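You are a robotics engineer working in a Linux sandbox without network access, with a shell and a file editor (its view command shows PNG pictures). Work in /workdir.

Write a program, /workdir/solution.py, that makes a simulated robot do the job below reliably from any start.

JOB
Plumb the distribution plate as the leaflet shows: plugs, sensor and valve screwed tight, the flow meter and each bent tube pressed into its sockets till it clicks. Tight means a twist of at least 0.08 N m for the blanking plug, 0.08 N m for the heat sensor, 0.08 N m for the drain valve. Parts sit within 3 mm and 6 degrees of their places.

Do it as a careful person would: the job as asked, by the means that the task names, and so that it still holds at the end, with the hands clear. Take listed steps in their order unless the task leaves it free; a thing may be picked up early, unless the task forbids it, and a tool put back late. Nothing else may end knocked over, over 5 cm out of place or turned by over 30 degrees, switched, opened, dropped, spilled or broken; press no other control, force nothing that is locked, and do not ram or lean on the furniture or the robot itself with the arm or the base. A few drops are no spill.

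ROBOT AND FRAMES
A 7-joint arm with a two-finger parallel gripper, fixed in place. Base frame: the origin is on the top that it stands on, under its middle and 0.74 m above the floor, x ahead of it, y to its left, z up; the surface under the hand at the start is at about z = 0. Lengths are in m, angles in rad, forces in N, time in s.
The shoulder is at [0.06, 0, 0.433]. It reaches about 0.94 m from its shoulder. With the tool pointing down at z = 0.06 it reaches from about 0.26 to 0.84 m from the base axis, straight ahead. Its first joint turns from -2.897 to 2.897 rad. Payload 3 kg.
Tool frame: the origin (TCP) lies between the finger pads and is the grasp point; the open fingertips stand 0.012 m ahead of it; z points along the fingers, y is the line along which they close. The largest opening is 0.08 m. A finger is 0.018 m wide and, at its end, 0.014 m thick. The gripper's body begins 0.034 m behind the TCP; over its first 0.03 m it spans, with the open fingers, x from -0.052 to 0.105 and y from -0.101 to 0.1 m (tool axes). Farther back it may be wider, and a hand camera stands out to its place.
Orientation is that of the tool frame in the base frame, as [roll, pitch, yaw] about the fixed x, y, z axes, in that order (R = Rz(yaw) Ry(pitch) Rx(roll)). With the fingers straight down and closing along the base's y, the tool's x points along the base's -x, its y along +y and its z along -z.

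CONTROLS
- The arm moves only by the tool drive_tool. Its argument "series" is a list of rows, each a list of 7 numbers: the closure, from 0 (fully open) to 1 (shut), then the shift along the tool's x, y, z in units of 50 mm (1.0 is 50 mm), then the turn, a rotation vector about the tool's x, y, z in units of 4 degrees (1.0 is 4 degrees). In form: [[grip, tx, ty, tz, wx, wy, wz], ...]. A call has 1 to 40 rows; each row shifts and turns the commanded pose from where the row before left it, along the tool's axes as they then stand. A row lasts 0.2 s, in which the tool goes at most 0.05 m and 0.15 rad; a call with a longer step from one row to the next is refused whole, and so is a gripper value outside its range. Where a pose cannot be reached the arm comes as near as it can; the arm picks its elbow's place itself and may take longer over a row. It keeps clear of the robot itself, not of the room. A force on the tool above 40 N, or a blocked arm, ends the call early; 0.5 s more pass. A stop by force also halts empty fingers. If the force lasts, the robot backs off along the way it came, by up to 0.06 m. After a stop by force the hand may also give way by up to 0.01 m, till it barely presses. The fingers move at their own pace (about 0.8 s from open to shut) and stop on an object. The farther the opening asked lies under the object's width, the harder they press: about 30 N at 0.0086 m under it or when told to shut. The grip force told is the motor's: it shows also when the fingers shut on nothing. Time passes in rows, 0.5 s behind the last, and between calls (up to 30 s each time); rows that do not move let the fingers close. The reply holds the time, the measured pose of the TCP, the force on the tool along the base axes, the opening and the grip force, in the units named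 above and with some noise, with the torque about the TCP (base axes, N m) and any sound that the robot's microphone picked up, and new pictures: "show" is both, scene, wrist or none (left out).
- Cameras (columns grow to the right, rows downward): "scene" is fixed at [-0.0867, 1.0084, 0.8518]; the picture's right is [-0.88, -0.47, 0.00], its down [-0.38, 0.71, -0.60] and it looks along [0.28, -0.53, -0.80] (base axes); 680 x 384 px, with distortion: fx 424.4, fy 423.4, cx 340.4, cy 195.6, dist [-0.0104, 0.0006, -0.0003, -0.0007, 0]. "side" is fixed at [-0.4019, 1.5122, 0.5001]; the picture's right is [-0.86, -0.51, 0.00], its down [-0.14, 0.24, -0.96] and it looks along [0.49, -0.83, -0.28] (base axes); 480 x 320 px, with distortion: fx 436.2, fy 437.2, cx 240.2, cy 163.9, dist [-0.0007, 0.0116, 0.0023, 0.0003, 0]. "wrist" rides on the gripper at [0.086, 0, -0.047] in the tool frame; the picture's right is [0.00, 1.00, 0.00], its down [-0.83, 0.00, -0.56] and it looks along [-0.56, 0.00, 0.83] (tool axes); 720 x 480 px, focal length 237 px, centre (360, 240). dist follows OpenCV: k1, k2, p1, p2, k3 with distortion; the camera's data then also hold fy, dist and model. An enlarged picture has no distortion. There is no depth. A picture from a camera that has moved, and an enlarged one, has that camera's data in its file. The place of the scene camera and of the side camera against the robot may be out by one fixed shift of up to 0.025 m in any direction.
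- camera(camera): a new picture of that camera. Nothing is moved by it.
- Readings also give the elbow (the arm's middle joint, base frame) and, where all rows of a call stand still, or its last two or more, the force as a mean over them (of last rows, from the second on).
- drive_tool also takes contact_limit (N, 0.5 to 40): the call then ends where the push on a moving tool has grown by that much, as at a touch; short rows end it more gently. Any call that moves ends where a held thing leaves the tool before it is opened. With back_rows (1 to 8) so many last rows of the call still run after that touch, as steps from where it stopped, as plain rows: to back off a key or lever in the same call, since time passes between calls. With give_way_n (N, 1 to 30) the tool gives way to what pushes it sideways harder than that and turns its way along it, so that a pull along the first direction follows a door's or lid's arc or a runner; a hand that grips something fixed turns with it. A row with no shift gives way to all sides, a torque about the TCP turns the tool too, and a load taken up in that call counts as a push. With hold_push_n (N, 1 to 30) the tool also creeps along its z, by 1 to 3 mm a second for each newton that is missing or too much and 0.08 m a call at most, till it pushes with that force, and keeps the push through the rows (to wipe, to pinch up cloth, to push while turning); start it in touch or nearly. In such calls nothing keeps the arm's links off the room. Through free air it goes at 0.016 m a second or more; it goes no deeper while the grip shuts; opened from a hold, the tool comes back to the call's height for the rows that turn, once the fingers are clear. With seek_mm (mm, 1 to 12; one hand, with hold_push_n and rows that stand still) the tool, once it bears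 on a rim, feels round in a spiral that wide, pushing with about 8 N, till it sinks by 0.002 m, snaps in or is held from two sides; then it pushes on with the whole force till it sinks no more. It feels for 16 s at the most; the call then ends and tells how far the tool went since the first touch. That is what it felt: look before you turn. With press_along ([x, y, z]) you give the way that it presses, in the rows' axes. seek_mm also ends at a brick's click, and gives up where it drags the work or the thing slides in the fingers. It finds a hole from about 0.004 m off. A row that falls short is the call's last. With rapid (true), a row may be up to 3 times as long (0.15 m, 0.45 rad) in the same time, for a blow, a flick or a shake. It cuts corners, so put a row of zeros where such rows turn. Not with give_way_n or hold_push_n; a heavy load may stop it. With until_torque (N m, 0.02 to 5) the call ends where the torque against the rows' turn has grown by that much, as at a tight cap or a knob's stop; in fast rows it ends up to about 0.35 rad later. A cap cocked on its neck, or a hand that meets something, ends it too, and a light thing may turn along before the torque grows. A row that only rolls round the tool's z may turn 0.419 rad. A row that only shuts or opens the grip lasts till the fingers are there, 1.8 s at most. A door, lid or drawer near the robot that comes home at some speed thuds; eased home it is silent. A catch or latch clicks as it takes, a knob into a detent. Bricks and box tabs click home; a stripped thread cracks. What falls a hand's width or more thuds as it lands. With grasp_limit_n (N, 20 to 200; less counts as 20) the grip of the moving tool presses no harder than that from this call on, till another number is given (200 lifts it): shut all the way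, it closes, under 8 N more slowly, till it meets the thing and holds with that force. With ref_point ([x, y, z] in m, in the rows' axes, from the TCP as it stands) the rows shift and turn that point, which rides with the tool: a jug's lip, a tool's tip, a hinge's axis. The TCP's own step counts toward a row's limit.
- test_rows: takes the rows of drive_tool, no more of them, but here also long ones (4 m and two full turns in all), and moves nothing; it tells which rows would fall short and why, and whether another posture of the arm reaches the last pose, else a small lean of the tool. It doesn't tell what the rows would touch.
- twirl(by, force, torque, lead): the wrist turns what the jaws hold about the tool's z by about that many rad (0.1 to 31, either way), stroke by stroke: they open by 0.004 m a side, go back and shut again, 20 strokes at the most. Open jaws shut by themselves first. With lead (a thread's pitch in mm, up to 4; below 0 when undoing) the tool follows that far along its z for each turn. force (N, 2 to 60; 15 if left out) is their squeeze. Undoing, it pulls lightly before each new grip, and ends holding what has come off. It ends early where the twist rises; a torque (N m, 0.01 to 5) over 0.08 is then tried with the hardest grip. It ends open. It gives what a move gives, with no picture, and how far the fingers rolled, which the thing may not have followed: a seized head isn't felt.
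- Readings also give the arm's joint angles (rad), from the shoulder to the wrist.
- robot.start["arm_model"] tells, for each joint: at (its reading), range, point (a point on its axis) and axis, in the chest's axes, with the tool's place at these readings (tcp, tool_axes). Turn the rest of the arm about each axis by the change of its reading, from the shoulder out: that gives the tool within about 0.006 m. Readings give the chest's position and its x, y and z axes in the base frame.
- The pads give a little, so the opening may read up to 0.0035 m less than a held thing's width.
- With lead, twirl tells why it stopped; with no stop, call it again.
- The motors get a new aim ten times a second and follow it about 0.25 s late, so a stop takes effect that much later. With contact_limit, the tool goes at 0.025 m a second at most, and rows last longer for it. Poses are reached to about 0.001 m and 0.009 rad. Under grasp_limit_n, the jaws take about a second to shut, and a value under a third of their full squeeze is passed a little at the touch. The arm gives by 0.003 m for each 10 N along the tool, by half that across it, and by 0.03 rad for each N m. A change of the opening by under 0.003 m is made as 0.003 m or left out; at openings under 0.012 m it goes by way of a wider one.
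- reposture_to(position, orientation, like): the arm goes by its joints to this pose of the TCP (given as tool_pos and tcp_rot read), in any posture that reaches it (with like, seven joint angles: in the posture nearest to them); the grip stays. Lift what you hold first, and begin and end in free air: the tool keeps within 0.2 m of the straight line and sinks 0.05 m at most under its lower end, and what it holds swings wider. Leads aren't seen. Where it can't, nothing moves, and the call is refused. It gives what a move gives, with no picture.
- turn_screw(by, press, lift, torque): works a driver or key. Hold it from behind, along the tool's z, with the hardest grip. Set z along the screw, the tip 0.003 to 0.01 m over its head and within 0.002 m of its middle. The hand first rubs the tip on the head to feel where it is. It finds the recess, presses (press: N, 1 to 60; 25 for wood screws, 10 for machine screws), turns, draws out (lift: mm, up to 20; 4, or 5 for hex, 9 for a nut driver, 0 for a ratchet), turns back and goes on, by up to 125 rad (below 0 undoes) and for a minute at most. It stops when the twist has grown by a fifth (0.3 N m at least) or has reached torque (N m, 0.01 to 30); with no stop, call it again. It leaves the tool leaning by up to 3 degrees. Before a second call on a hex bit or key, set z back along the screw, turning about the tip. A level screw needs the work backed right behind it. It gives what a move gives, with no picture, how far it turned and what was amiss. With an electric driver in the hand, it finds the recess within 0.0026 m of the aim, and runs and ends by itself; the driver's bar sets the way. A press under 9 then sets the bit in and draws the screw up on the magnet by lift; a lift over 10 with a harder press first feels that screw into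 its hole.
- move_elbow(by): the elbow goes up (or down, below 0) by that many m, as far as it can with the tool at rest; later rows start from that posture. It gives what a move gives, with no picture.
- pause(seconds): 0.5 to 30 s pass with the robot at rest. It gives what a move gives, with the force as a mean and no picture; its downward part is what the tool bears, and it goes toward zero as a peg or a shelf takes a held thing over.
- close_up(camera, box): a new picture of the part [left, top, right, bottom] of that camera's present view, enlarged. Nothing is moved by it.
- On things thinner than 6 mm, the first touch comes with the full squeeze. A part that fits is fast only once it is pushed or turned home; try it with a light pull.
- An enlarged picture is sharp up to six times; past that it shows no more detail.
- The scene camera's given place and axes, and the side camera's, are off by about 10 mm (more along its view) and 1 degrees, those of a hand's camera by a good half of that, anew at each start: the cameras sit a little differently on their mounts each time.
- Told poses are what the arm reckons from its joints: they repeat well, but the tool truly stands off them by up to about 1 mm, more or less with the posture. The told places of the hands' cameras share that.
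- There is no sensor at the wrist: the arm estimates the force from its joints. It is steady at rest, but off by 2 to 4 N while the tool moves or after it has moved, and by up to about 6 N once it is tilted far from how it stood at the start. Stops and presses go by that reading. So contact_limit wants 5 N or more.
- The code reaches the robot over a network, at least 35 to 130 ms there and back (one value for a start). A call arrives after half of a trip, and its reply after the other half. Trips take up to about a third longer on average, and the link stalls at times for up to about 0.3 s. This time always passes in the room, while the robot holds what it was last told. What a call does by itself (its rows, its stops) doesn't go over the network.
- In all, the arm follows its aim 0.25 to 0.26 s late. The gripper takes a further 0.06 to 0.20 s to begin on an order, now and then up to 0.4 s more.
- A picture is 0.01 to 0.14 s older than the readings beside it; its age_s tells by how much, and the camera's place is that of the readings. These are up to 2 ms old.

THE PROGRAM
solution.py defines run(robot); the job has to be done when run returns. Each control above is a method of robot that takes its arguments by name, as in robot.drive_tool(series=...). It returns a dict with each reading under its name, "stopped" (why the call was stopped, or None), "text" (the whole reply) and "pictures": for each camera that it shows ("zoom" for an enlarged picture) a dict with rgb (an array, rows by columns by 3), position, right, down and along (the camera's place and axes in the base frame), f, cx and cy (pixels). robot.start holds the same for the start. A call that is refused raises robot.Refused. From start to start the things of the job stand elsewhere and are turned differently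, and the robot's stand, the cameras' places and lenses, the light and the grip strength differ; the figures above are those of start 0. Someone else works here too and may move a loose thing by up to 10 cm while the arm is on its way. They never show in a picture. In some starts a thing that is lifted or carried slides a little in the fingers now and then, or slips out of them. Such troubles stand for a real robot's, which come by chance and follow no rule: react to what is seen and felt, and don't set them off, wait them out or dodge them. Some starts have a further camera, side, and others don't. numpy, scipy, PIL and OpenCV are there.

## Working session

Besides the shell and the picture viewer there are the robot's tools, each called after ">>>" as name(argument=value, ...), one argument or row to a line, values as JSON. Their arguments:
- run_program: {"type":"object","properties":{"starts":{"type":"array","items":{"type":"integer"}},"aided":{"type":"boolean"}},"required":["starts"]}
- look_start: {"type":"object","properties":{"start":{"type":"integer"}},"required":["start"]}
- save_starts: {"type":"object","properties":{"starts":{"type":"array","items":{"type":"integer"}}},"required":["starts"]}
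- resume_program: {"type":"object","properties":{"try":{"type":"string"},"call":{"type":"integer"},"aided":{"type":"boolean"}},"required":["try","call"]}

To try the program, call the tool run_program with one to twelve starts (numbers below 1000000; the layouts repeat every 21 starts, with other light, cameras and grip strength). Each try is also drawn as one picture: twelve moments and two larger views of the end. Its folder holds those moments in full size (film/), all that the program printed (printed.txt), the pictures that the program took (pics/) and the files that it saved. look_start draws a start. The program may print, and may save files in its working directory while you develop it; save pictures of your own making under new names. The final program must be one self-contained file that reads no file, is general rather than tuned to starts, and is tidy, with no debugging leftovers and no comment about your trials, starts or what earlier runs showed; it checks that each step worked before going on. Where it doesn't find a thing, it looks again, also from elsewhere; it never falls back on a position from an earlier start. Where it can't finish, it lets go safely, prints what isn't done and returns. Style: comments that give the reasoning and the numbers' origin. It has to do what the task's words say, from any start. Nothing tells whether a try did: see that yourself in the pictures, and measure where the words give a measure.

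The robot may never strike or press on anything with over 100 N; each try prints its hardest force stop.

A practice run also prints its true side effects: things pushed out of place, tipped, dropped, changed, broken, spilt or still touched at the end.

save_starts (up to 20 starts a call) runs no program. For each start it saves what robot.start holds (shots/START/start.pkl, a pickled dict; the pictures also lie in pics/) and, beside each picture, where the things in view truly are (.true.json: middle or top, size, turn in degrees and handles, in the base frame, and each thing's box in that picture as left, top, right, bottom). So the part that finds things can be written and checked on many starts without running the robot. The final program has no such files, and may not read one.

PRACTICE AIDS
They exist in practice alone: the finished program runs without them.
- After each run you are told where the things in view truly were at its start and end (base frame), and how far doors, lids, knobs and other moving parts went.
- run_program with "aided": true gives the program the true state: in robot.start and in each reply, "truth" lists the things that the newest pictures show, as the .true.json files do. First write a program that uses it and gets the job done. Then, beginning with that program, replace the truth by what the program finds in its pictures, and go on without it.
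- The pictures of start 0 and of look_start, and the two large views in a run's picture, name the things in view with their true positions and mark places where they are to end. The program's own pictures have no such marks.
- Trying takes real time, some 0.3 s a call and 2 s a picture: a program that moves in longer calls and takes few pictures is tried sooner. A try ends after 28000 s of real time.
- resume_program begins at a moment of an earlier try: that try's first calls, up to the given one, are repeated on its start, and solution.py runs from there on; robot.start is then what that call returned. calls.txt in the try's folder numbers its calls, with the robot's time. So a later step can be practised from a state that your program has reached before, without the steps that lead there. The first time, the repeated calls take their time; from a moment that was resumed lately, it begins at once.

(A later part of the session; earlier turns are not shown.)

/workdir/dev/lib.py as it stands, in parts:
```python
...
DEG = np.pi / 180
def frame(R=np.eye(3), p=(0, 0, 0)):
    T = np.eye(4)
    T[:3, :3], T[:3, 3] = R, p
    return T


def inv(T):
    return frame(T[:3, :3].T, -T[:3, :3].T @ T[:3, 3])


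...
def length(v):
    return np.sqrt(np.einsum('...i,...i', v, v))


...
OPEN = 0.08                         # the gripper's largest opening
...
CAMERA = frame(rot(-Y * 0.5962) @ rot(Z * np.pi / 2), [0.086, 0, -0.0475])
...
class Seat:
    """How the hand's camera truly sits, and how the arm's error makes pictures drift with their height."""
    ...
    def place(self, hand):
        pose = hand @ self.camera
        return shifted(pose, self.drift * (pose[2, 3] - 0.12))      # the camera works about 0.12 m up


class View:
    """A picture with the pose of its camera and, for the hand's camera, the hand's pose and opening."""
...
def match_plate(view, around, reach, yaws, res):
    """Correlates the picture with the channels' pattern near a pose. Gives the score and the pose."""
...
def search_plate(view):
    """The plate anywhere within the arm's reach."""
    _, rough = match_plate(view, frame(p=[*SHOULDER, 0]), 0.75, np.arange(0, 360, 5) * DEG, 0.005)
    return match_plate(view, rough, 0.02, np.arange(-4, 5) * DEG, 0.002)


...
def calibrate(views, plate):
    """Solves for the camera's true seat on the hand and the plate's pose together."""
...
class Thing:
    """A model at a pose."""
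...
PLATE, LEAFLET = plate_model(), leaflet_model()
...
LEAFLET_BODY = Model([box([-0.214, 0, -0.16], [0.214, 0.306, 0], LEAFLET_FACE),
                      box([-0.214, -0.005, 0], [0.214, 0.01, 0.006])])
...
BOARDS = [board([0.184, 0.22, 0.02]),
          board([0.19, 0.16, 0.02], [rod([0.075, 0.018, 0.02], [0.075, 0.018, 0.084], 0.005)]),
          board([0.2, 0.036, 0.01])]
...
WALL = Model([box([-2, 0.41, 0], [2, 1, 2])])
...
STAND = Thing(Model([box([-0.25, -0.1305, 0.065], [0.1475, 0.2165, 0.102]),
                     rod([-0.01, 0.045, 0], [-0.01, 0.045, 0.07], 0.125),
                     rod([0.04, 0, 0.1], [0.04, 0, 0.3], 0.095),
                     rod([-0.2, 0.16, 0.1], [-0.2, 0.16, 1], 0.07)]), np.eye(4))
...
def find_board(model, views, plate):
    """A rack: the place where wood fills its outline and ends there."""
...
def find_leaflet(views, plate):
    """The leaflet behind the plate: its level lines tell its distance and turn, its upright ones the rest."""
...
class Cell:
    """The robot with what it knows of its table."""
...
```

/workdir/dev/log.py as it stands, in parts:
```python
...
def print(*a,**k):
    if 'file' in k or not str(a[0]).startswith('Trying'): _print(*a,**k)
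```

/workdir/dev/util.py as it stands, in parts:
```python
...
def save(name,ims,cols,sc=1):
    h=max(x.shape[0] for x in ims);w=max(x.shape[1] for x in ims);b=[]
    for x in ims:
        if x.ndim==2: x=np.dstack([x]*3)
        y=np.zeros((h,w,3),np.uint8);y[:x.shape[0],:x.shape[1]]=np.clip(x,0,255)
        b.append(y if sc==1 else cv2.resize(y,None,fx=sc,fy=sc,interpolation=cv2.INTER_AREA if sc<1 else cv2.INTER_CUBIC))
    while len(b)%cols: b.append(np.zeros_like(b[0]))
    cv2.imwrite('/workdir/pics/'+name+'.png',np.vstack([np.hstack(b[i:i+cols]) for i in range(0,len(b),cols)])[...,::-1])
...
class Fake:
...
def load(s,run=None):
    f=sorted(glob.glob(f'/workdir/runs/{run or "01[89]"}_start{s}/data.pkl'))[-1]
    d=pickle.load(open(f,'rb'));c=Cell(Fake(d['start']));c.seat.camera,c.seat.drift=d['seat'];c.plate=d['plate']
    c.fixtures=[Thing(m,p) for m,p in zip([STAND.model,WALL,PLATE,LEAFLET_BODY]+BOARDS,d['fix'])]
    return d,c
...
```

>>> run_program(
  starts=[118,117,116,120,113,115,112,114,119,105,107,109],
)

```text
start 118: the program ran to its end; ended at 1927 s after 979 calls; force stops 0; side effects: none; picture: runs/040_start118/film.png
truly, at the start (base frame, m): blanking plug middle [0.401, -0.071, 0.008], turned -151.0 degrees; blanking plug middle [0.308, -0.093, 0.008], turned -101.0 degrees; blanking plug middle [0.464, -0.128, 0.008], turned 100.0 degrees; heat sensor middle [0.144, -0.463, 0.014], turned -21.0 degrees; drain valve middle [0.285, -0.318, 0.019], turned -6.0 degrees; flow meter middle [0.225, -0.385, 0.025], turned 180.0 degrees; red bent tube middle [0.289, -0.227, 0.028], turned -91.0 degrees; white bent tube middle [0.2, -0.3, 0.03], turned -135.0 degrees; blue bent tube middle [0.66, -0.28, 0.029],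 turned 180.0 degrees; gold bent tube middle [0.709, -0.272, 0.041], turned -117.0 degrees; green bent tube middle [0.516, -0.406, 0.036], turned 178.0 degrees; orange bent tube middle [0.124, -0.316, 0.051], turned -180.0 degrees; silver bent tube middle [0.804, -0.281, 0.052], turned -56.0 degrees
truly, at the end (base frame, m): blanking plug middle [0.33, -0.345, 0.037], turned 40.0 degrees; blanking plug middle [0.43, -0.195, 0.037], turned 33.0 degrees; blanking plug middle [0.58, -0.195, 0.037], turned 173.0 degrees; heat sensor middle [0.48, -0.195, 0.043], turned -78.0 degrees; drain valve middle [0.33, -0.195, 0.048], turned -67.0 degrees; flow meter middle [0.405, -0.345, 0.049], turned 0.0 degrees; red bent tube middle [0.555, -0.345, 0.053], turned 0.0 degrees; white bent tube middle [0.505, -0.27, 0.054], turned 0.0 degrees; blue bent tube middle [0.38, -0.245, 0.053], turned 180.0 degrees; gold bent tube middle [0.379, -0.271, 0.065], turned -180.0 degrees; green bent tube middle [0.504, -0.271, 0.065], turned -180.0 degrees; orange bent tube middle [0.554, -0.246, 0.075], turned 180.0 degrees; silver bent tube middle [0.406, -0.296, 0.076], turned 0.0 degrees; leaflet middle [0.514, -0.558, 0.133], turned 180.0 degrees
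All parts are fitted.

start 117: the program ran to its end; ended at 2136 s after 1099 calls; force stops 0; side effects: none; picture: runs/040_start117/film.png
truly, at the start (base frame, m): blanking plug middle [0.358, 0.224, 0.008], turned 163.0 degrees; blanking plug middle [0.405, -0.229, 0.008], turned 13.0 degrees; blanking plug middle [0.487, -0.086, 0.008], turned 15.0 degrees; heat sensor middle [0.484, -0.26, 0.014], turned -147.0 degrees; flow meter middle [0.421, -0.088, 0.022], turned 135.0 degrees; red bent tube middle [0.62, 0.058, 0.025], turned 44.0 degrees; white bent tube middle [0.25, 0.158, 0.026], turned 32.0 degrees; blue bent tube middle [0.535, -0.087, 0.025], turned -46.0 degrees; gold bent tube middle [0.505, 0.297, 0.04], turned -67.0 degrees; green bent tube middle [0.698, 0.301, 0.04], turned -63.0 degrees; orange bent tube middle [0.276, -0.171, 0.051], turned -135.0 degrees; silver bent tube middle [0.732, 0.334, 0.052], turned -11.0 degrees; leaflet middle [0.714, -0.086, 0.133], turned -136.0 degrees
truly, at the end (base frame, m): blanking plug middle [0.442, -0.046, 0.037], turned 41.0 degrees; blanking plug middle [0.407, 0.131, 0.037], turned -62.0 degrees; blanking plug middle [0.513, 0.237, 0.037], turned 135.0 degrees; heat sensor middle [0.442, 0.166, 0.043], turned -73.0 degrees; drain valve middle [0.336, 0.06, 0.048], turned -169.0 degrees; flow meter middle [0.495, 0.007, 0.049], turned 45.0 degrees; red bent tube middle [0.601, 0.113, 0.053], turned 45.0 degrees; white bent tube middle [0.513, 0.131, 0.054], turned 45.0 degrees; blue bent tube middle [0.407, 0.06, 0.053], turned -135.0 degrees; gold bent tube middle [0.424, 0.044, 0.065], turned 45.0 degrees; green bent tube middle [0.513, 0.132, 0.065], turned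 45.0 degrees; orange bent tube middle [0.53, 0.182, 0.075], turned -135.0 degrees; silver bent tube middle [0.461, 0.042, 0.076], turned 45.0 degrees; leaflet middle [0.714, -0.086, 0.133], turned -136.0 degrees
Trying again, since the drain valve has been moved.
Trying again, since the drain valve is not where it was.
Trying again, since the heat sensor did not come tight.
All parts are fitted.

start 116: the program ran to its end; ended at 1928 s after 991 calls; force stops 0; side effects: none; picture: runs/040_start116/film.png
truly, at the start (base frame, m): blanking plug middle [0.268, 0.008, 0.008], turned -85.0 degrees; blanking plug middle [0.32, 0.017, 0.008], turned -66.0 degrees; blanking plug middle [0.447, -0.106, 0.008], turned 106.0 degrees; heat sensor middle [0.152, -0.221, 0.014], turned 3.0 degrees; drain valve middle [0.378, -0.053, 0.023], turned -54.0 degrees; flow meter middle [0.48, -0.052, 0.021], turned -22.0 degrees; red bent tube middle [0.246, 0.165, 0.025], turned -153.0 degrees; white bent tube middle [0.324, 0.241, 0.026], turned 103.0 degrees; blue bent tube middle [0.595, 0.072, 0.025], turned 145.0 degrees; gold bent tube middle [0.623, 0.308, 0.041], turned -72.0 degrees; green bent tube middle [0.663, 0.336, 0.04], turned -63.0 degrees; orange bent tube middle [0.277, -0.256, 0.024], turned 100.0 degrees; silver bent tube middle [0.697, 0.369, 0.052], turned -11.0 degrees
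truly, at the end (base frame, m): blanking plug middle [0.477, 0.272, 0.037], turned 2.0 degrees; blanking plug middle [0.407, -0.011, 0.037], turned 76.0 degrees; blanking plug middle [0.371, 0.166, 0.037], turned 165.0 degrees; heat sensor middle [0.407, 0.201, 0.043], turned -22.0 degrees; drain valve middle [0.301, 0.095, 0.048], turned -73.0 degrees; flow meter middle [0.46, 0.042, 0.049], turned 45.0 degrees; red bent tube middle [0.566, 0.148, 0.053], turned 45.0 degrees; white bent tube middle [0.477, 0.166, 0.054], turned -135.0 degrees; blue bent tube middle [0.371, 0.095, 0.053], turned 45.0 degrees; gold bent tube middle [0.389, 0.079, 0.065], turned 45.0 degrees; green bent tube middle [0.477, 0.164, 0.065], turned -135.0 degrees; orange bent tube middle [0.495, 0.218, 0.075], turned -135.0 degrees; silver bent tube middle [0.423, 0.078, 0.076], turned -135.0 degrees; leaflet middle [0.658, -0.088, 0.133], turned -134.0 degrees
Trying again, since the orange tube did not click.
All parts are fitted.

start 120: the program ran to its end; ended at 2228 s after 1195 calls; force stops 0; side effects: none; picture: runs/040_start120/film.png
truly, at the start (base frame, m): blanking plug middle [0.28, -0.199, 0.01], turned 114.0 degrees; blanking plug middle [0.181, -0.526, 0.008], turned 135.0 degrees; blanking plug middle [0.026, -0.25, 0.008], turned 152.0 degrees; heat sensor middle [0.13, -0.19, 0.02], turned 0.0 degrees; drain valve middle [0.278, -0.234, 0.01], turned -145.0 degrees; flow meter middle [0.121, -0.437, 0.022], turned -102.0 degrees; red bent tube middle [0.332, -0.085, 0.025], turned 105.0 degrees; white bent tube middle [0.488, -0.401, 0.026], turned 147.0 degrees; blue bent tube middle [0.66, -0.28, 0.029], turned 180.0 degrees;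 gold bent tube middle [0.423, -0.114, 0.037], turned 117.0 degrees; green bent tube middle [0.757, -0.281, 0.04], turned -108.0 degrees; orange bent tube middle [0.124, -0.316, 0.051], turned -180.0 degrees; silver bent tube middle [0.804, -0.281, 0.052], turned -56.0 degrees
truly, at the end (base frame, m): blanking plug middle [0.33, -0.345, 0.037], turned -115.0 degrees; blanking plug middle [0.58, -0.195, 0.037], turned 94.0 degrees; blanking plug middle [0.43, -0.195, 0.037], turned -177.0 degrees; heat sensor middle [0.48, -0.195, 0.043], turned 41.0 degrees; drain valve middle [0.33, -0.195, 0.048], turned 96.0 degrees; flow meter middle [0.405, -0.345, 0.049], turned -180.0 degrees; red bent tube middle [0.555, -0.345, 0.053], turned 0.0 degrees; white bent tube middle [0.505, -0.27, 0.054], turned -180.0 degrees; blue bent tube middle [0.38, -0.245, 0.053], turned 0.0 degrees; gold bent tube middle [0.379, -0.271, 0.065], turned -180.0 degrees; green bent tube middle [0.504, -0.271, 0.065], turned 180.0 degrees; orange bent tube middle [0.554, -0.246, 0.075], turned 180.0 degrees; silver bent tube middle [0.406, -0.296, 0.076], turned 0.0 degrees; leaflet middle [0.483, -0.569, 0.133], turned -179.0 degrees
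Trying again, since the drain valve has been moved.
Trying again, since the drain valve is not where it was.
All parts are fitted.

start 113: the program ran to its end; ended at 2227 s after 1176 calls; force stops 0; side effects: none; picture: runs/040_start113/film.png
truly, at the start (base frame, m): blanking plug middle [0.323, 0.077, 0.01], turned -158.0 degrees; blanking plug middle [0.392, 0.015, 0.008], turned 172.0 degrees; blanking plug middle [0.363, -0.257, 0.008], turned 29.0 degrees; heat sensor middle [0.248, -0.204, 0.014], turned 100.0 degrees; drain valve middle [0.246, 0.127, 0.019], turned -173.0 degrees; flow meter middle [0.455, -0.189, 0.021], turned -144.0 degrees; red bent tube middle [0.52, -0.058, 0.025], turned 63.0 degrees; white bent tube middle [0.383, 0.201, 0.026], turned -23.0 degrees; blue bent tube middle [0.665, 0.269, 0.029], turned -135.0 degrees; gold bent tube middle [0.694, 0.308, 0.041], turned -72.0 degrees; green bent tube middle [0.734, 0.336, 0.04], turned -63.0 degrees; orange bent tube middle [0.311, -0.136, 0.051], turned -135.0 degrees; silver bent tube middle [0.767, 0.369, 0.052], turned -11.0 degrees; leaflet middle [0.728, -0.079, 0.133], turned -135.0 degrees
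truly, at the end (base frame, m): blanking plug middle [0.477, -0.011, 0.037], turned -33.0 degrees; blanking plug middle [0.442, 0.166, 0.037], turned -29.0 degrees; blanking plug middle [0.548, 0.272, 0.037], turned -78.0 degrees; heat sensor middle [0.477, 0.201, 0.043], turned -165.0 degrees; drain valve middle [0.371, 0.095, 0.048], turned 21.0 degrees; flow meter middle [0.53, 0.042, 0.049], turned -135.0 degrees; red bent tube middle [0.636, 0.148, 0.053], turned 45.0 degrees; white bent tube middle [0.548, 0.166, 0.054], turned 45.0 degrees; blue bent tube middle [0.442, 0.095, 0.053], turned 45.0 degrees; gold bent tube middle [0.46, 0.079, 0.065], turned 45.0 degrees; green bent tube middle [0.548, 0.164, 0.065], turned -135.0 degrees; orange bent tube middle [0.566, 0.218, 0.075], turned -135.0 degrees; silver bent tube middle [0.494, 0.078, 0.076], turned -135.0 degrees; leaflet middle [0.728, -0.079, 0.133], turned -135.0 degrees
Trying again, since the blanking plug has been moved.
Trying again, since the blanking plug has been moved.
Trying again, since the blanking plug has been moved.
Trying again, since the blanking plug is not in the fingers.
Trying again, since the blanking plug did not come tight.
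All parts are fitted.

start 115: the program ran to its end; ended at 1997 s after 1080 calls; force stops 0; side effects: none; picture: runs/040_start115/film.png
truly, at the start (base frame, m): blanking plug middle [0.527, -0.102, 0.008], turned 154.0 degrees; blanking plug middle [0.235, -0.114, 0.008], turned 98.0 degrees; blanking plug middle [0.382, -0.04, 0.008], turned 25.0 degrees; heat sensor middle [0.13, -0.19, 0.02], turned 0.0 degrees; drain valve middle [0.09, -0.19, 0.024], turned 0.0 degrees; flow meter middle [0.177, -0.446, 0.014], turned 4.0 degrees; red bent tube middle [0.085, -0.403, 0.025], turned -39.0 degrees; white bent tube middle [0.402, -0.414, 0.026], turned -69.0 degrees; blue bent tube middle [0.66, -0.28, 0.029], turned 180.0 degrees; gold bent tube middle [0.579, -0.372, 0.037], turned 180.0 degrees; green bent tube middle [0.757, -0.281, 0.04], turned -108.0 degrees; orange bent tube middle [0.398, -0.127, 0.029], turned 47.0 degrees; silver bent tube middle [0.804, -0.281, 0.052], turned -56.0 degrees
truly, at the end (base frame, m): blanking plug middle [0.33, -0.345, 0.037], turned -33.0 degrees; blanking plug middle [0.58, -0.195, 0.037], turned -26.0 degrees; blanking plug middle [0.43, -0.195, 0.037], turned 142.0 degrees; heat sensor middle [0.48, -0.195, 0.043], turned -83.0 degrees; drain valve middle [0.33, -0.195, 0.048], turned -148.0 degrees; flow meter middle [0.405, -0.345, 0.049], turned 0.0 degrees; red bent tube middle [0.555, -0.345, 0.053], turned -180.0 degrees; white bent tube middle [0.505, -0.27, 0.054], turned 0.0 degrees; blue bent tube middle [0.38, -0.245, 0.053], turned 180.0 degrees; gold bent tube middle [0.379, -0.271, 0.065], turned 180.0 degrees; green bent tube middle [0.506, -0.269, 0.065],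 turned 0.0 degrees; orange bent tube middle [0.554, -0.246, 0.075], turned 180.0 degrees; silver bent tube middle [0.406, -0.296, 0.076], turned 0.0 degrees; leaflet middle [0.462, -0.573, 0.133], turned 180.0 degrees
Trying again, since the blanking plug is not in the fingers.
Trying again, since the orange tube did not click.
All parts are fitted.

start 112: the program ran to its end; ended at 2020 s after 1045 calls; force stops 0; side effects: none; picture: runs/040_start112/film.png
truly, at the start (base frame, m): blanking plug middle [0.427, -0.143, 0.008], turned 66.0 degrees; blanking plug middle [0.574, -0.019, 0.008], turned 115.0 degrees; blanking plug middle [0.193, -0.336, 0.008], turned -112.0 degrees; heat sensor middle [0.309, 0.116, 0.014], turned -29.0 degrees; drain valve middle [0.206, -0.112, 0.019], turned 11.0 degrees; flow meter middle [0.202, 0.215, 0.021], turned -111.0 degrees; red bent tube middle [0.357, 0.204, 0.025], turned -69.0 degrees; white bent tube middle [0.366, -0.245, 0.026], turned -151.0 degrees; blue bent tube middle [0.594, 0.198, 0.029], turned -135.0 degrees; gold bent tube middle [0.623, 0.237, 0.041], turned -72.0 degrees; green bent tube middle [0.663, 0.266, 0.04], turned -63.0 degrees; orange bent tube middle [0.24, -0.207, 0.051], turned -135.0 degrees; silver bent tube middle [0.697, 0.298, 0.052], turned -11.0 degrees
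truly, at the end (base frame, m): blanking plug middle [0.477, 0.201, 0.037], turned 127.0 degrees; blanking plug middle [0.371, 0.095, 0.037], turned -4.0 degrees; blanking plug middle [0.407, -0.081, 0.037], turned 21.0 degrees; heat sensor middle [0.407, 0.131, 0.043], turned -103.0 degrees; drain valve middle [0.301, 0.025, 0.048], turned -59.0 degrees; flow meter middle [0.46, -0.028, 0.049], turned 45.0 degrees; red bent tube middle [0.566, 0.078, 0.053], turned -135.0 degrees; white bent tube middle [0.477, 0.095, 0.054], turned -135.0 degrees; blue bent tube middle [0.371, 0.025, 0.053], turned 45.0 degrees; gold bent tube middle [0.389, 0.009, 0.065], turned 45.0 degrees; green bent tube middle [0.477, 0.094, 0.065], turned -135.0 degrees; orange bent tube middle [0.495, 0.147, 0.075], turned -135.0 degrees; silver bent tube middle [0.426, 0.007, 0.076], turned 45.0 degrees; leaflet middle [0.647, -0.148, 0.133], turned -135.0 degrees
Trying again, since the blanking plug has been moved.
Trying again, since the blanking plug is not where it was.
All parts are fitted.

start 114: the program ran to its end; ended at 2386 s after 1117 calls; force stops 0; side effects: none; picture: runs/040_start114/film.png
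truly, at the start (base frame, m): blanking plug middle [0.106, 0.465, 0.008], turned 31.0 degrees; blanking plug middle [0.393, 0.292, 0.008], turned 120.0 degrees; blanking plug middle [0.319, 0.023, 0.008], turned 60.0 degrees; heat sensor middle [0.143, 0.337, 0.014], turned -141.0 degrees; drain valve middle [0.469, 0.199, 0.019], turned -130.0 degrees; flow meter middle [0.452, 0.099, 0.014], turned -102.0 degrees; red bent tube middle [0.436, 0.31, 0.025], turned -105.0 degrees; white bent tube middle [0.3, 0.2, 0.03], turned -45.0 degrees; blue bent tube middle [0.414, 0.492, 0.025], turned -36.0 degrees; gold bent tube middle [0.161, 0.583, 0.04], turned -163.0 degrees; green bent tube middle [0.28, 0.757, 0.04], turned -18.0 degrees; orange bent tube middle [0.316, 0.124, 0.051], turned -90.0 degrees; silver bent tube middle [0.281, 0.804, 0.052], turned 34.0 degrees
truly, at the end (base frame, m): blanking plug middle [0.195, 0.58, 0.037], turned 168.0 degrees; blanking plug middle [0.345, 0.33, 0.037], turned 163.0 degrees; blanking plug middle [0.195, 0.43, 0.037], turned -179.0 degrees; heat sensor middle [0.195, 0.48, 0.043], turned 89.0 degrees; drain valve middle [0.195, 0.33, 0.048], turned 66.0 degrees; flow meter middle [0.388, 0.474, 0.036], turned -83.0 degrees; red bent tube middle [0.539, 0.015, 0.025], turned -180.0 degrees; white bent tube middle [0.3, 0.2, 0.03], turned -45.0 degrees; blue bent tube middle [0.43, 0.555, 0.007], turned -164.0 degrees; gold bent tube middle [0.012, 0.416, 0.037], turned -27.0 degrees; green bent tube middle [0.28, 0.757, 0.04], turned -18.0 degrees; orange bent tube middle [0.316, 0.124, 0.051], turned -90.0 degrees; silver bent tube middle [0.281, 0.804, 0.052], turned 34.0 degrees
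Trying again, since the blanking plug is not in the fingers.
Trying again, since the arm was stopped: the held thing left the tool; the commanded pose is now the measured one.
Trying again, since the flow meter is not in the fingers.
Trying again, since the flow meter is not where it was.
Trying again, since the flow meter is not where it was.
Trying again, since there is no way to take hold of the flow meter.
Trying again, since the flow meter is not where it was.
Trying again, since the flow meter is not where it was.
Trying again, since the flow meter is not where it was.
Trying again, since the flow meter is not where it was.
Trying again, since there is no way to take hold of the flow meter.
Trying again, since the flow meter is not where it was.
Trying again, since there is no way to take hold of the flow meter.
Not done: flow meter, blue tube, white tube, red tube, green tube, gold tube, silver tube, orange tube.

start 119: the program ran to its end; ended at 2017 s after 1015 calls; force stops 0; side effects: none; picture: runs/040_start119/film.png
truly, at the start (base frame, m): blanking plug middle [0.41, -0.111, 0.008], turned 150.0 degrees; blanking plug middle [0.039, -0.432, 0.008], turned 3.0 degrees; blanking plug middle [0.261, -0.135, 0.008], turned 31.0 degrees; heat sensor middle [0.13, -0.19, 0.02], turned 0.0 degrees; drain valve middle [0.126, -0.508, 0.019], turned 21.0 degrees; flow meter middle [0.133, -0.461, 0.014], turned -47.0 degrees; red bent tube middle [0.431, -0.038, 0.025], turned -166.0 degrees; white bent tube middle [0.482, -0.414, 0.026], turned -19.0 degrees; blue bent tube middle [0.594, -0.402, 0.025], turned -47.0 degrees; gold bent tube middle [0.709, -0.272, 0.041], turned -117.0 degrees; green bent tube middle [0.757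, -0.281, 0.04], turned -108.0 degrees; orange bent tube middle [0.124, -0.316, 0.051], turned -180.0 degrees; silver bent tube middle [0.804, -0.281, 0.052], turned -56.0 degrees; leaflet middle [0.459, -0.584, 0.133], turned -180.0 degrees
truly, at the end (base frame, m): blanking plug middle [0.58, -0.195, 0.037], turned 88.0 degrees; blanking plug middle [0.43, -0.195, 0.037], turned 108.0 degrees; blanking plug middle [0.33, -0.345, 0.037], turned 93.0 degrees; heat sensor middle [0.48, -0.195, 0.043], turned -123.0 degrees; drain valve middle [0.33, -0.195, 0.048], turned 57.0 degrees; flow meter middle [0.405, -0.345, 0.049], turned -180.0 degrees; red bent tube middle [0.555, -0.345, 0.053], turned -180.0 degrees; white bent tube middle [0.505, -0.27, 0.054], turned 0.0 degrees; blue bent tube middle [0.38, -0.245, 0.053], turned -180.0 degrees; gold bent tube middle [0.379, -0.271, 0.065], turned -180.0 degrees; green bent tube middle [0.506, -0.269, 0.065], turned 0.0 degrees; orange bent tube middle [0.554, -0.246, 0.075], turned 180.0 degrees; silver bent tube middle [0.406, -0.296, 0.076], turned 0.0 degrees; leaflet middle [0.459, -0.584, 0.133], turned -180.0 degrees
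All parts are fitted.

start 105: the program ran to its end; ended at 2179 s after 1158 calls; force stops 0; side effects: none; picture: runs/040_start105/film.png
truly, at the start (base frame, m): blanking plug middle [0.449, 0.419, 0.008], turned -161.0 degrees; blanking plug middle [0.448, 0.339, 0.008], turned -146.0 degrees; blanking plug middle [0.352, 0.006, 0.008], turned 16.0 degrees; heat sensor middle [0.224, 0.291, 0.014], turned 17.0 degrees; drain valve middle [0.19, 0.09, 0.024], turned 90.0 degrees; flow meter middle [0.453, 0.231, 0.014], turned 86.0 degrees; red bent tube middle [0.478, 0.153, 0.025], turned -45.0 degrees; white bent tube middle [0.055, 0.312, 0.026], turned 137.0 degrees; blue bent tube middle [0.444, 0.556, 0.025], turned -9.0 degrees; gold bent tube middle [0.169, 0.599, 0.037], turned 1.0 degrees; green bent tube middle [0.281, 0.757, 0.04], turned -18.0 degrees; orange bent tube middle [0.316, 0.124, 0.051], turned -90.0 degrees; silver bent tube middle [0.281, 0.804, 0.052], turned 34.0 degrees; leaflet middle [0.583, 0.418, 0.133], turned -90.0 degrees
truly, at the end (base frame, m): blanking plug middle [0.195, 0.58, 0.037], turned 79.0 degrees; blanking plug middle [0.195, 0.43, 0.037], turned 45.0 degrees; blanking plug middle [0.345, 0.33, 0.037], turned -39.0 degrees; heat sensor middle [0.195, 0.48, 0.043], turned -29.0 degrees; drain valve middle [0.195, 0.33, 0.048], turned -25.0 degrees; flow meter middle [0.345, 0.405, 0.049], turned -90.0 degrees; red bent tube middle [0.345, 0.555, 0.053], turned -90.0 degrees; white bent tube middle [0.27, 0.505, 0.054], turned 90.0 degrees; blue bent tube middle [0.245, 0.38, 0.053], turned -90.0 degrees; gold bent tube middle [0.271, 0.379, 0.065], turned -90.0 degrees; green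 bent tube middle [0.271, 0.504, 0.065], turned -90.0 degrees; orange bent tube middle [0.246, 0.554, 0.075], turned -90.0 degrees; silver bent tube middle [0.294, 0.404, 0.076], turned -90.0 degrees; leaflet middle [0.583, 0.418, 0.133], turned -90.0 degrees
All parts are fitted.

start 107: the program ran to its end; ended at 2134 s after 1159 calls; force stops 0; side effects: none; picture: runs/040_start107/film.png
truly, at the start (base frame, m): blanking plug middle [0.284, 0.101, 0.008], turned 139.0 degrees; blanking plug middle [0.356, 0.04, 0.008], turned -29.0 degrees; blanking plug middle [0.26, -0.219, 0.008], turned 70.0 degrees; heat sensor middle [0.226, -0.042, 0.02], turned 45.0 degrees; drain valve middle [0.198, -0.071, 0.024], turned 45.0 degrees; flow meter middle [0.463, -0.176, 0.014], turned -162.0 degrees; red bent tube middle [0.366, 0.258, 0.025], turned 88.0 degrees; white bent tube middle [0.52, -0.054, 0.026], turned 177.0 degrees; blue bent tube middle [0.665, 0.269, 0.029], turned -135.0 degrees; gold bent tube middle [0.55, 0.275, 0.037], turned 144.0 degrees; green bent tube middle [0.647, 0.086, 0.036], turned -143.0 degrees; orange bent tube middle [0.311, -0.136, 0.051], turned -135.0 degrees; silver bent tube middle [0.767, 0.369, 0.052], turned -11.0 degrees; leaflet middle [0.725, -0.088, 0.133], turned -134.0 degrees
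truly, at the end (base frame, m): blanking plug middle [0.548, 0.272, 0.037], turned 95.0 degrees; blanking plug middle [0.477, -0.011, 0.037], turned -121.0 degrees; blanking plug middle [0.442, 0.166, 0.037], turned -169.0 degrees; heat sensor middle [0.477, 0.201, 0.043], turned 55.0 degrees; drain valve middle [0.371, 0.095, 0.048], turned 124.0 degrees; flow meter middle [0.53, 0.042, 0.049], turned 45.0 degrees; red bent tube middle [0.636, 0.148, 0.053], turned 45.0 degrees; white bent tube middle [0.548, 0.166, 0.054], turned -135.0 degrees; blue bent tube middle [0.442, 0.095, 0.053], turned -135.0 degrees; gold bent tube middle [0.46, 0.076, 0.065], turned -135.0 degrees; green bent tube middle [0.548, 0.164, 0.065], turned -135.0 degrees; orange bent tube middle [0.566, 0.218, 0.075], turned -135.0 degrees; silver bent tube middle [0.494, 0.078, 0.076], turned -135.0 degrees; leaflet middle [0.725, -0.088, 0.133], turned -134.0 degrees
All parts are fitted.

start 109: the program ran to its end; ended at 2291 s after 1229 calls; force stops 0; side effects: none; picture: runs/040_start109/film.png
truly, at the start (base frame, m): blanking plug middle [0.406, 0.299, 0.008], turned 88.0 degrees; blanking plug middle [0.085, 0.408, 0.008], turned 18.0 degrees; blanking plug middle [0.443, 0.149, 0.008], turned -84.0 degrees; heat sensor middle [0.458, 0.113, 0.014], turned 0.0 degrees; drain valve middle [0.19, -0.01, 0.024], turned 90.0 degrees; flow meter middle [0.427, 0.374, 0.021], turned 153.0 degrees; red bent tube middle [0.126, 0.297, 0.025], turned -72.0 degrees; white bent tube middle [0.403, 0.23, 0.026], turned -174.0 degrees; blue bent tube middle [0.259, 0.517, 0.028], turned -88.0 degrees; gold bent tube middle [0.272, 0.609, 0.041], turned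 -27.0 degrees; green bent tube middle [0.28, 0.657, 0.04], turned -18.0 degrees; orange bent tube middle [0.316, 0.024, 0.051], turned -90.0 degrees; silver bent tube middle [0.281, 0.704, 0.052], turned 34.0 degrees; leaflet middle [0.581, 0.366, 0.133], turned -90.0 degrees
truly, at the end (base frame, m): blanking plug middle [0.195, 0.33, 0.037], turned -126.0 degrees; blanking plug middle [0.345, 0.23, 0.037], turned -45.0 degrees; blanking plug middle [0.195, 0.48, 0.037], turned -74.0 degrees; heat sensor middle [0.195, 0.38, 0.043], turned 24.0 degrees; drain valve middle [0.195, 0.23, 0.048], turned -76.0 degrees; flow meter middle [0.345, 0.305, 0.049], turned -90.0 degrees; red bent tube middle [0.345, 0.455, 0.053], turned 90.0 degrees; white bent tube middle [0.27, 0.405, 0.054], turned -90.0 degrees; blue bent tube middle [0.245, 0.28, 0.053], turned -90.0 degrees; gold bent tube middle [0.269, 0.281, 0.065], turned 90.0 degrees; green bent tube middle [0.269, 0.406, 0.065], turned 90.0 degrees; orange bent tube middle [0.246, 0.454, 0.075], turned -90.0 degrees; silver bent tube middle [0.296, 0.306, 0.076], turned 90.0 degrees; leaflet middle [0.581, 0.366, 0.133], turned -90.0 degrees
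Trying again, since the blanking plug is not in the fingers.
Trying again, since the orange tube is not in the fingers.
Trying again, since the orange tube did not click.
All parts are fitted.
```

```bash
cd /workdir; ls runs/040_start114 runs/040_start114/film; ls runs/040_start114/pics | wc -l; cat runs/040_start114/printed.txt | tail -20; grep -n -i "thud\|left the tool" runs/040_start114/calls.txt | head; head -5 runs/040_start114/calls.txt | cut -c1-200
```

```text
runs/040_start114:
calls.txt
film
film.png
pics
printed.txt
solution.py

runs/040_start114/film:
00_0s.png
01_71s.png
02_130s.png
03_214s.png
04_357s.png
05_558s.png
06_784s.png
07_1021s.png
08_1263s.png
09_1567s.png
10_1930s.png
11_2386s.png
620
Trying again, since the blanking plug is not in the fingers.
Trying again, since the arm was stopped: the held thing left the tool; the commanded pose is now the measured one.
Trying again, since the flow meter is not in the fingers.
Trying again, since the flow meter is not where it was.
Trying again, since the flow meter is not where it was.
Trying again, since there is no way to take hold of the flow meter.
Trying again, since the flow meter is not where it was.
Trying again, since the flow meter is not where it was.
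Trying again, since the flow meter is not where it was.
Trying again, since the flow meter is not where it was.
Trying again, since there is no way to take hold of the flow meter.
Trying again, since the flow meter is not where it was.
Trying again, since there is no way to take hold of the flow meter.
Not done: flow meter, blue tube, white tube, red tube, green tube, gold tube, silver tube, orange tube.
1 0.1 s camera
2 3.1 s reposture_to
3 3.2 s close_up
4 4.3 s reposture_to
5 4.4 s close_up
```

View /workdir/runs/040_start114/film.png

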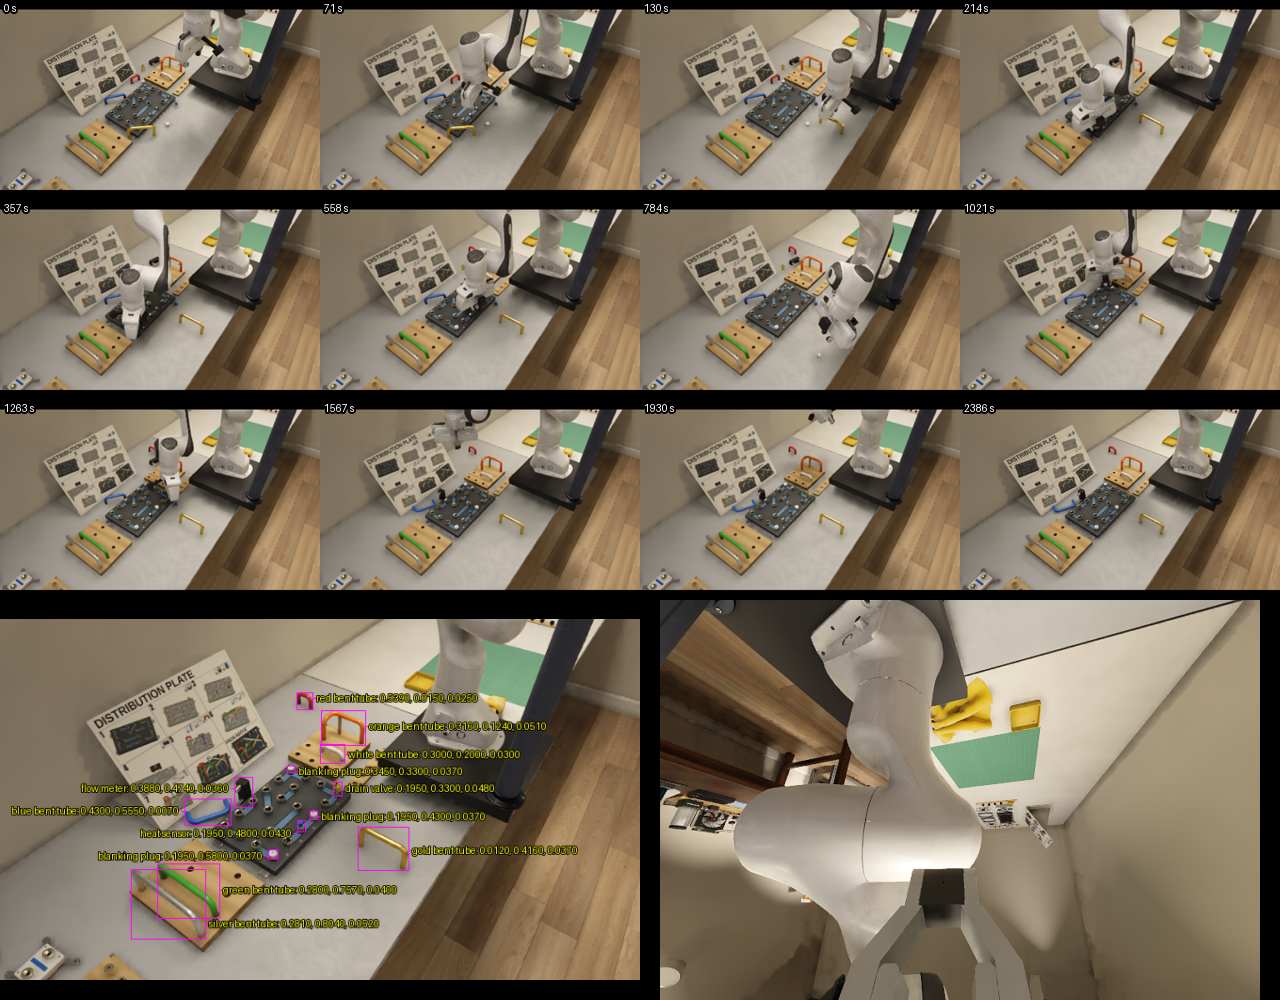

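View /workdir/runs/040_start119/film.png

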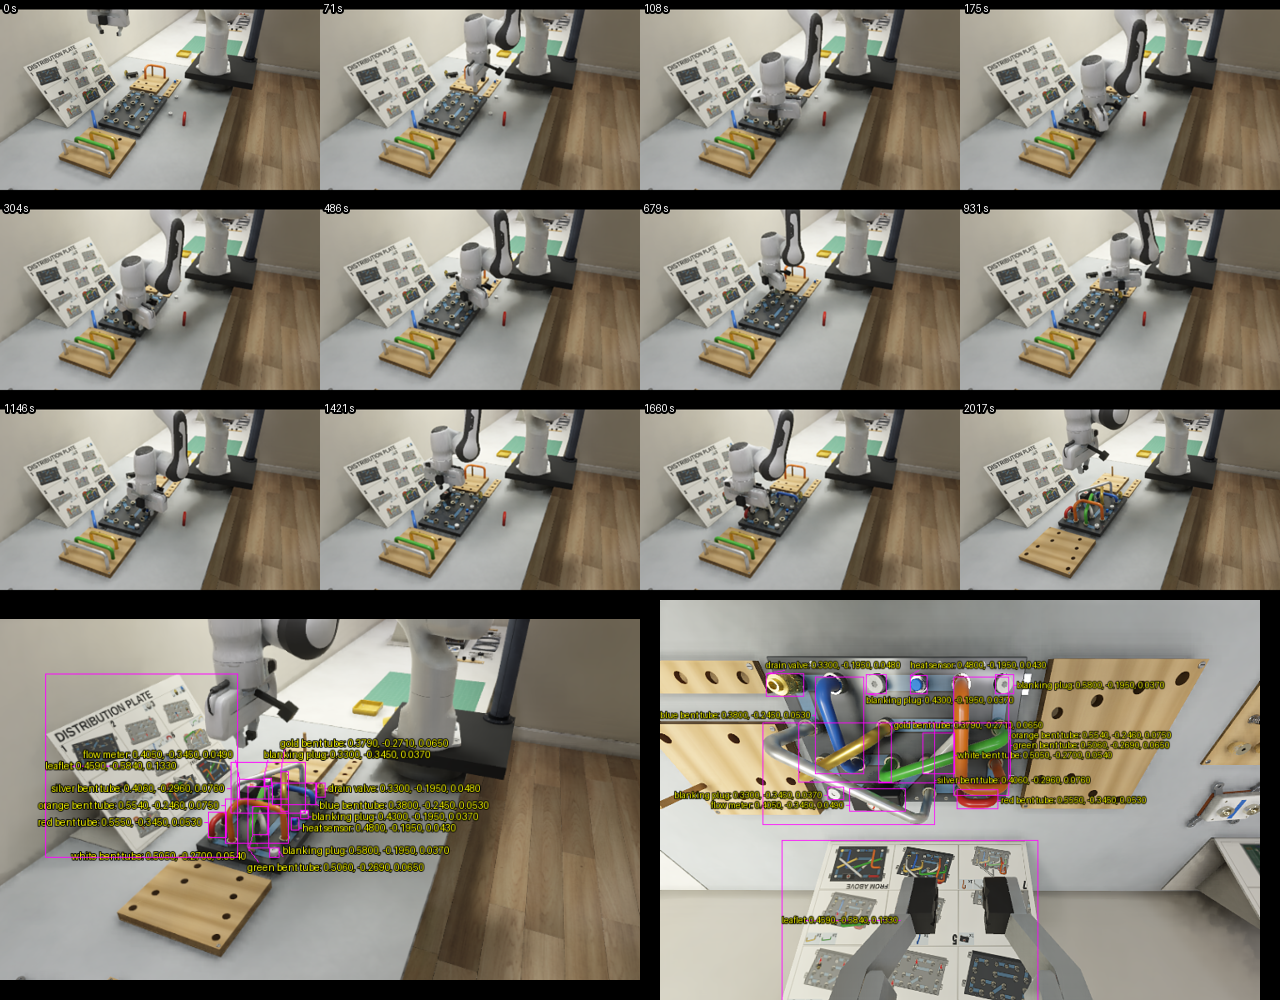

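```bash
cd /workdir/runs/040_start114; ls pics | head -8; ls pics | tail -4; cat pics/$(ls pics | grep json | sed -n 6p); echo; grep -c . calls.txt; cat ../../dev/util.py | head -60; awk '$2>1230 && $2<1500' calls.txt | awk '{printf "%s:%s:%s ", $1,$2,substr($4,1,5)}'
```

```text
000_scene.json
000_scene.png
000_side.json
000_side.png
000_wrist.json
000_wrist.png
001_scene.json
001_scene.png
994_zoom.json
994_zoom.png
996_zoom.json
996_zoom.png
{"position": [0.2245, 0.3441, 0.3195], "right": [-0.8905, 0.4549, 0.0006], "down": [0.3776, 0.7385, 0.5587], "along": [0.2537, 0.4977, -0.8294], "f": 354.9, "cx": 360.0, "cy": 360.0, "age_s": 0.043}
1117
from lib import *
import pickle,time,glob,json,sys
np.set_printoptions(suppress=True,linewidth=200,precision=2)
def unpack(p,seat=Seat()):
    return View({**p,'rgb':cv2.imdecode(p['rgb'],1)},seat.place(p['hand']),p['hand'],p.get('opening',0.08))
def save(name,ims,cols,sc=1):
    h=max(x.shape[0] for x in ims);w=max(x.shape[1] for x in ims);b=[]
    for x in ims:
        if x.ndim==2: x=np.dstack([x]*3)
        y=np.zeros((h,w,3),np.uint8);y[:x.shape[0],:x.shape[1]]=np.clip(x,0,255)
        b.append(y if sc==1 else cv2.resize(y,None,fx=sc,fy=sc,interpolation=cv2.INTER_AREA if sc<1 else cv2.INTER_CUBIC))
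    while len(b)%cols: b.append(np.zeros_like(b[0]))
    cv2.imwrite('/workdir/pics/'+name+'.png',np.vstack([np.hstack(b[i:i+cols]) for i in range(0,len(b),cols)])[...,::-1])
def draw(view,model,T,im=None,col=(255,0,255),hidden=None,sc=1):
    im=(view.rgb.copy() if sc==1 else cv2.resize(view.rgb,None,fx=sc,fy=sc,interpolation=cv2.INTER_CUBIC)) if im is None else im
    p,t,w=model.contour(put(inv(T),view.eye))
    if hidden is not None and len(p):
        k=~hidden(put(T,p),view);p,t=p[k],t[k]
    for a,b in zip(view.pixels(put(T,p-t*.0004)),view.pixels(put(T,p+t*.0004))):
        if abs(a).max()<5000 and abs(b).max()<5000: cv2.line(im,tuple((((a+.5)*sc-.5)*16).astype(int).tolist()),tuple((((b+.5)*sc-.5)*16).astype(int).tolist()),col,1,cv2.LINE_AA,4)
    return im
def nohide(p,v): return np.zeros(len(p),bool)
def kind_of(t):
    return [k for k in KINDS if k.name==t['name'].replace('bent ','')][0]
def true_pose(t):
    k=kind_of(t);H=[T for kk,T in STEPS if kk is k][0]
    R=rot(Z*t['yaw']*DEG)@H[:3,:3]
    return frame(R,[*t['centre'][:2],t['foot_top_z'][0]])
def crop(v,k,T,size=240,hidden=None,txt=''):
    c=v.pixels(put(T,k.middle));h=max(20,length(k.shape.high-k.middle)*1.35*v.f/put(inv(v.pose),put(T,k.middle))[2]);z=size/2/h
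    M=np.array([[z,0,size/2-z*c[0]],[0,z,size/2-z*c[1]]])
    w=View(dict(rgb=cv2.warpAffine(v.rgb,M,(size,size),flags=cv2.INTER_CUBIC),f=v.f*z,cx=0,cy=0),v.pose,v.hand,v.opening);w.centre=M@[*v.centre,1]
    im=draw(w,k,T,hidden=hidden);cv2.putText(im,txt,(2,14),0,.5,(255,255,0),1);return im
def bestviews(V,k,T):
    p=put(T,k.middle)
    return sorted([v for v in V if v.shows(v.pixels(p),15)],key=lambda v:length(v.eye-p))
class Fake:
    class Refused(Exception): pass
    def __init__(s,start): s.start=start
def load(s,run=None):
    f=sorted(glob.glob(f'/workdir/runs/{run or "01[89]"}_start{s}/data.pkl'))[-1]
    d=pickle.load(open(f,'rb'));c=Cell(Fake(d['start']));c.seat.camera,c.seat.drift=d['seat'];c.plate=d['plate']
    c.fixtures=[Thing(m,p) for m,p in zip([STAND.model,WALL,PLATE,LEAFLET_BODY]+BOARDS,d['fix'])]
    return d,c
STARTS=[s for s in range(21,42) if glob.glob(f'/workdir/runs/01[89]_start{s}/data.pkl')]
def error(k,T,truth):
    tr=[t for t in truth if kind_of(t) is k]
    def cen(T):
        H=[P for kk,P in STEPS if kk is k][0][:3,:3];s=k.skin@H.T;return put(T,((s.min(0)+s.max(0))/2)@H)
    return min((length(cen(T)-t['centre'])*1e3,abs(lean(T)/DEG-t['tilt'])) for t in tr)
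def pmap(f,xs):
    import multiprocessing as mp
    cv2.setNumThreads(1)
    with mp.Pool(2) as p:
        for r in p.imap(f,xs): yield r
KN={k.name:k for k in KINDS}
def cell_from(f):
    d=pickle.load(open(f,'rb'));c=Cell(Fake(d['start']));c.seat.camera,c.seat.drift=d['seat'];c.plate=d['plate']
    c.fixtures=[STAND]+[Thing(m,p) for m,p in zip([WALL,PLATE,LEAFLET_BODY]+BOARDS,d['fix'][1:])]
    c.loose=[Thing(KN[n],p) for n,p in d['loose']];c.fitted=[Thing(KN[n],p) for n,p in d['fitted']]
552:1236.1:twirl 553:1238.7:drive 554:1244.8:twirl 555:1247.4:drive 556:1262.5:twirl 557:1263.8:drive 558:1267.0:drive 559:1268.0:drive 560:1268.1:close 561:1268.3:close 562:1268.9:test_ 563:1270.2:drive 564:1272.7:repos 565:1272.8:close 566:1274.6:repos 567:1276.3:repos 568:1276.4:close 569:1279.2:repos 570:1281.9:repos 571:1282.0:close 572:1285.5:drive 573:1289.6:repos 574:1289.7:test_ 575:1291.3:drive 576:1291.4:close 577:1291.6:test_ 578:1292.6:drive 579:1295.6:drive 580:1296.8:drive 581:1297.8:drive 582:1300.6:drive 583:1300.9:test_ 584:1302.1:drive 585:1306.0:repos 586:1306.1:test_ 587:1307.2:drive 588:1307.3:close 589:1307.5:close 590:1307.8:test_ 591:1309.5:drive 592:1310.9:drive 593:1311.0:close 594:1311.2:close 595:1311.5:test_ 596:1312.7:drive 597:1313.9:drive 598:1315.2:drive 599:1316.4:drive 600:1317.6:drive 601:1318.8:drive 602:1324.6:twirl 603:1327.2:drive 604:1334.0:twirl 605:1336.6:drive 606:1343.3:twirl 607:1345.9:drive 608:1352.6:twirl 609:1355.2:drive 610:1362.0:twirl 611:1364.6:drive 612:1371.0:twirl 613:1373.6:drive 614:1380.0:twirl 615:1382.6:drive 616:1389.1:twirl 617:1391.7:drive 618:1398.1:twirl 619:1400.7:drive 620:1407.4:twirl 621:1410.0:drive 622:1416.8:twirl 623:1419.4:drive 624:1425.8:twirl 625:1428.4:drive 626:1434.8:twirl 627:1437.4:drive 628:1443.9:twirl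 629:1446.5:drive 630:1452.9:twirl 631:1455.5:drive 632:1462.2:twirl 633:1464.8:drive 634:1471.6:twirl 635:1474.2:drive 636:1480.9:twirl 637:1483.5:drive 638:1496.2:twirl 639:1497.5:drive 
```

```bash
cd /workdir; cat > dev/plain.py <<'EOF'
# rebuilds views and cell from the pictures of a plain run
from util import *
from PIL import Image
def picture(run,n):
    f=glob.glob(f'/workdir/runs/{run}/pics/{n:03d}_zoom.json')[0];j=json.load(open(f))
    j['rgb']=np.array(Image.open(f[:-4]+'png').convert('RGB'));return j
def numbers(run): return sorted(int(f.split('/')[-1].split('_')[0]) for f in glob.glob(f'/workdir/runs/{run}/pics/*_zoom.json'))
def told(j):
    R=np.c_[j['right'],j['down'],j['along']];u,_,v=np.linalg.svd(R);return frame(u@v,j['position'])
def onhand(run,n):
    j=json.load(open(f'/workdir/runs/{run}/pics/{n:03d}_zoom.json'));s=json.load(open(f'/workdir/runs/{run}/pics/000_scene.json'))
    return length(np.array(j['position'])-s['position'])>1e-3
def view(run,n,seat=Seat(),opening=OPEN):
    j=picture(run,n);h=told(j)@inv(CAMERA);return View(j,seat.place(h),h,opening)
def cell_of(run,like=21):
    f=f'/tmp/cell_{run}.pkl'
    d,_=load(like);c=Cell(Fake(d['start']))
    if not os.path.exists(f):
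        ns=[n for n in numbers(run) if onhand(run,n)][:17];V=[view(run,n) for n in ns]
        s=json.load(open(f'/workdir/runs/{run}/pics/001_scene.json'));s['rgb']=np.array(Image.open(f'/workdir/runs/{run}/pics/001_scene.png').convert('RGB'))
        _,pl=search_plate(View(s,told(s)));_,pl=match_plate(V[0],pl,.1,np.arange(-6,7)*DEG,.003);V=V[1:]
        seat,pl=calibrate(V,pl);fx=[find_leaflet(V,pl).pose]+[find_board(m,V,pl).pose for m in BOARDS]
        pickle.dump((seat.camera,seat.drift,pl,fx),open(f,'wb'))
    c.seat.camera,c.seat.drift,c.plate,fx=pickle.load(open(f,'rb'))
    c.fixtures=[STAND,Thing(WALL,c.plate),Thing(PLATE,c.plate)]+[Thing(m,p) for m,p in zip([LEAFLET_BODY]+BOARDS,fx)]
    return c
import os
def sheet(run,ns,name,cols=6,size=260):
    ims=[]
    for n in ns:
        im=picture(run,n)['rgb'];im=cv2.resize(im,(size,size*im.shape[0]//im.shape[1]),interpolation=cv2.INTER_AREA);cv2.putText(im,str(n),(2,16),0,.6,(255,0,0),2);ims.append(im)
    save(name,ims,cols)
EOF
cd dev; python3 -c "
from plain import *
R='040_start114';ns=[n for n in numbers(R) if 643<n<800];print(ns);sheet(R,ns[:42],'a114',7,220)
"; awk '$1>640 && $1<740' ../runs/040_start114/calls.txt | awk '{printf "%s:%d:%s ", $1,$2,substr($4,1,3)}'
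```

```text
[647, 648, 699, 700, 704, 707, 710, 719, 732, 734, 736, 738, 740, 742, 744, 746, 748, 750, 753, 755, 761, 767, 769, 771, 776, 780, 782, 784, 788, 792, 794, 796, 798]
641:1501:dri 642:1501:clo 643:1502:clo 644:1502:tes 645:1503:dri 646:1506:rep 647:1506:clo 648:1509:rep 649:1512:rep 650:1513:clo 651:1514:rep 652:1516:rep 653:1516:clo 654:1524:dri 655:1528:rep 656:1531:rep 657:1534:rep 658:1536:rep 659:1542:rep 660:1542:tes 661:1543:dri 662:1543:clo 663:1544:tes 664:1545:dri 665:1548:dri 666:1549:dri 667:1551:dri 668:1553:dri 669:1555:tes 670:1558:dri 671:1560:rep 672:1561:dri 673:1567:rep 674:1567:clo 675:1569:rep 676:1570:clo 677:1572:rep 678:1572:clo 679:1575:rep 680:1575:clo 681:1578:rep 682:1578:clo 683:1593:rep 684:1593:clo 685:1596:rep 686:1596:clo 687:1601:rep 688:1601:clo 689:1608:rep 690:1608:clo 691:1611:rep 692:1611:clo 693:1614:rep 694:1616:rep 695:1616:clo 696:1623:rep 697:1623:clo 698:1623:tes 699:1624:dri 700:1628:rep 701:1628:tes 702:1629:dri 703:1629:clo 704:1630:tes 705:1631:dri 706:1634:rep 707:1635:tes 708:1636:dri 709:1636:clo 710:1645:rep 711:1645:clo 712:1648:rep 713:1648:clo 714:1650:rep 715:1650:tes 716:1651:dri 717:1652:clo 718:1652:tes 719:1653:dri 720:1654:rep 721:1654:clo 722:1657:rep 723:1657:clo 724:1660:rep 725:1660:clo 726:1662:rep 727:1662:tes 728:1663:dri 729:1663:clo 730:1663:tes 731:1664:dri 732:1666:rep 733:1666:clo 734:1669:rep 735:1669:clo 736:1671:rep 737:1671:clo 738:1673:rep 739:1673:clo 
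```

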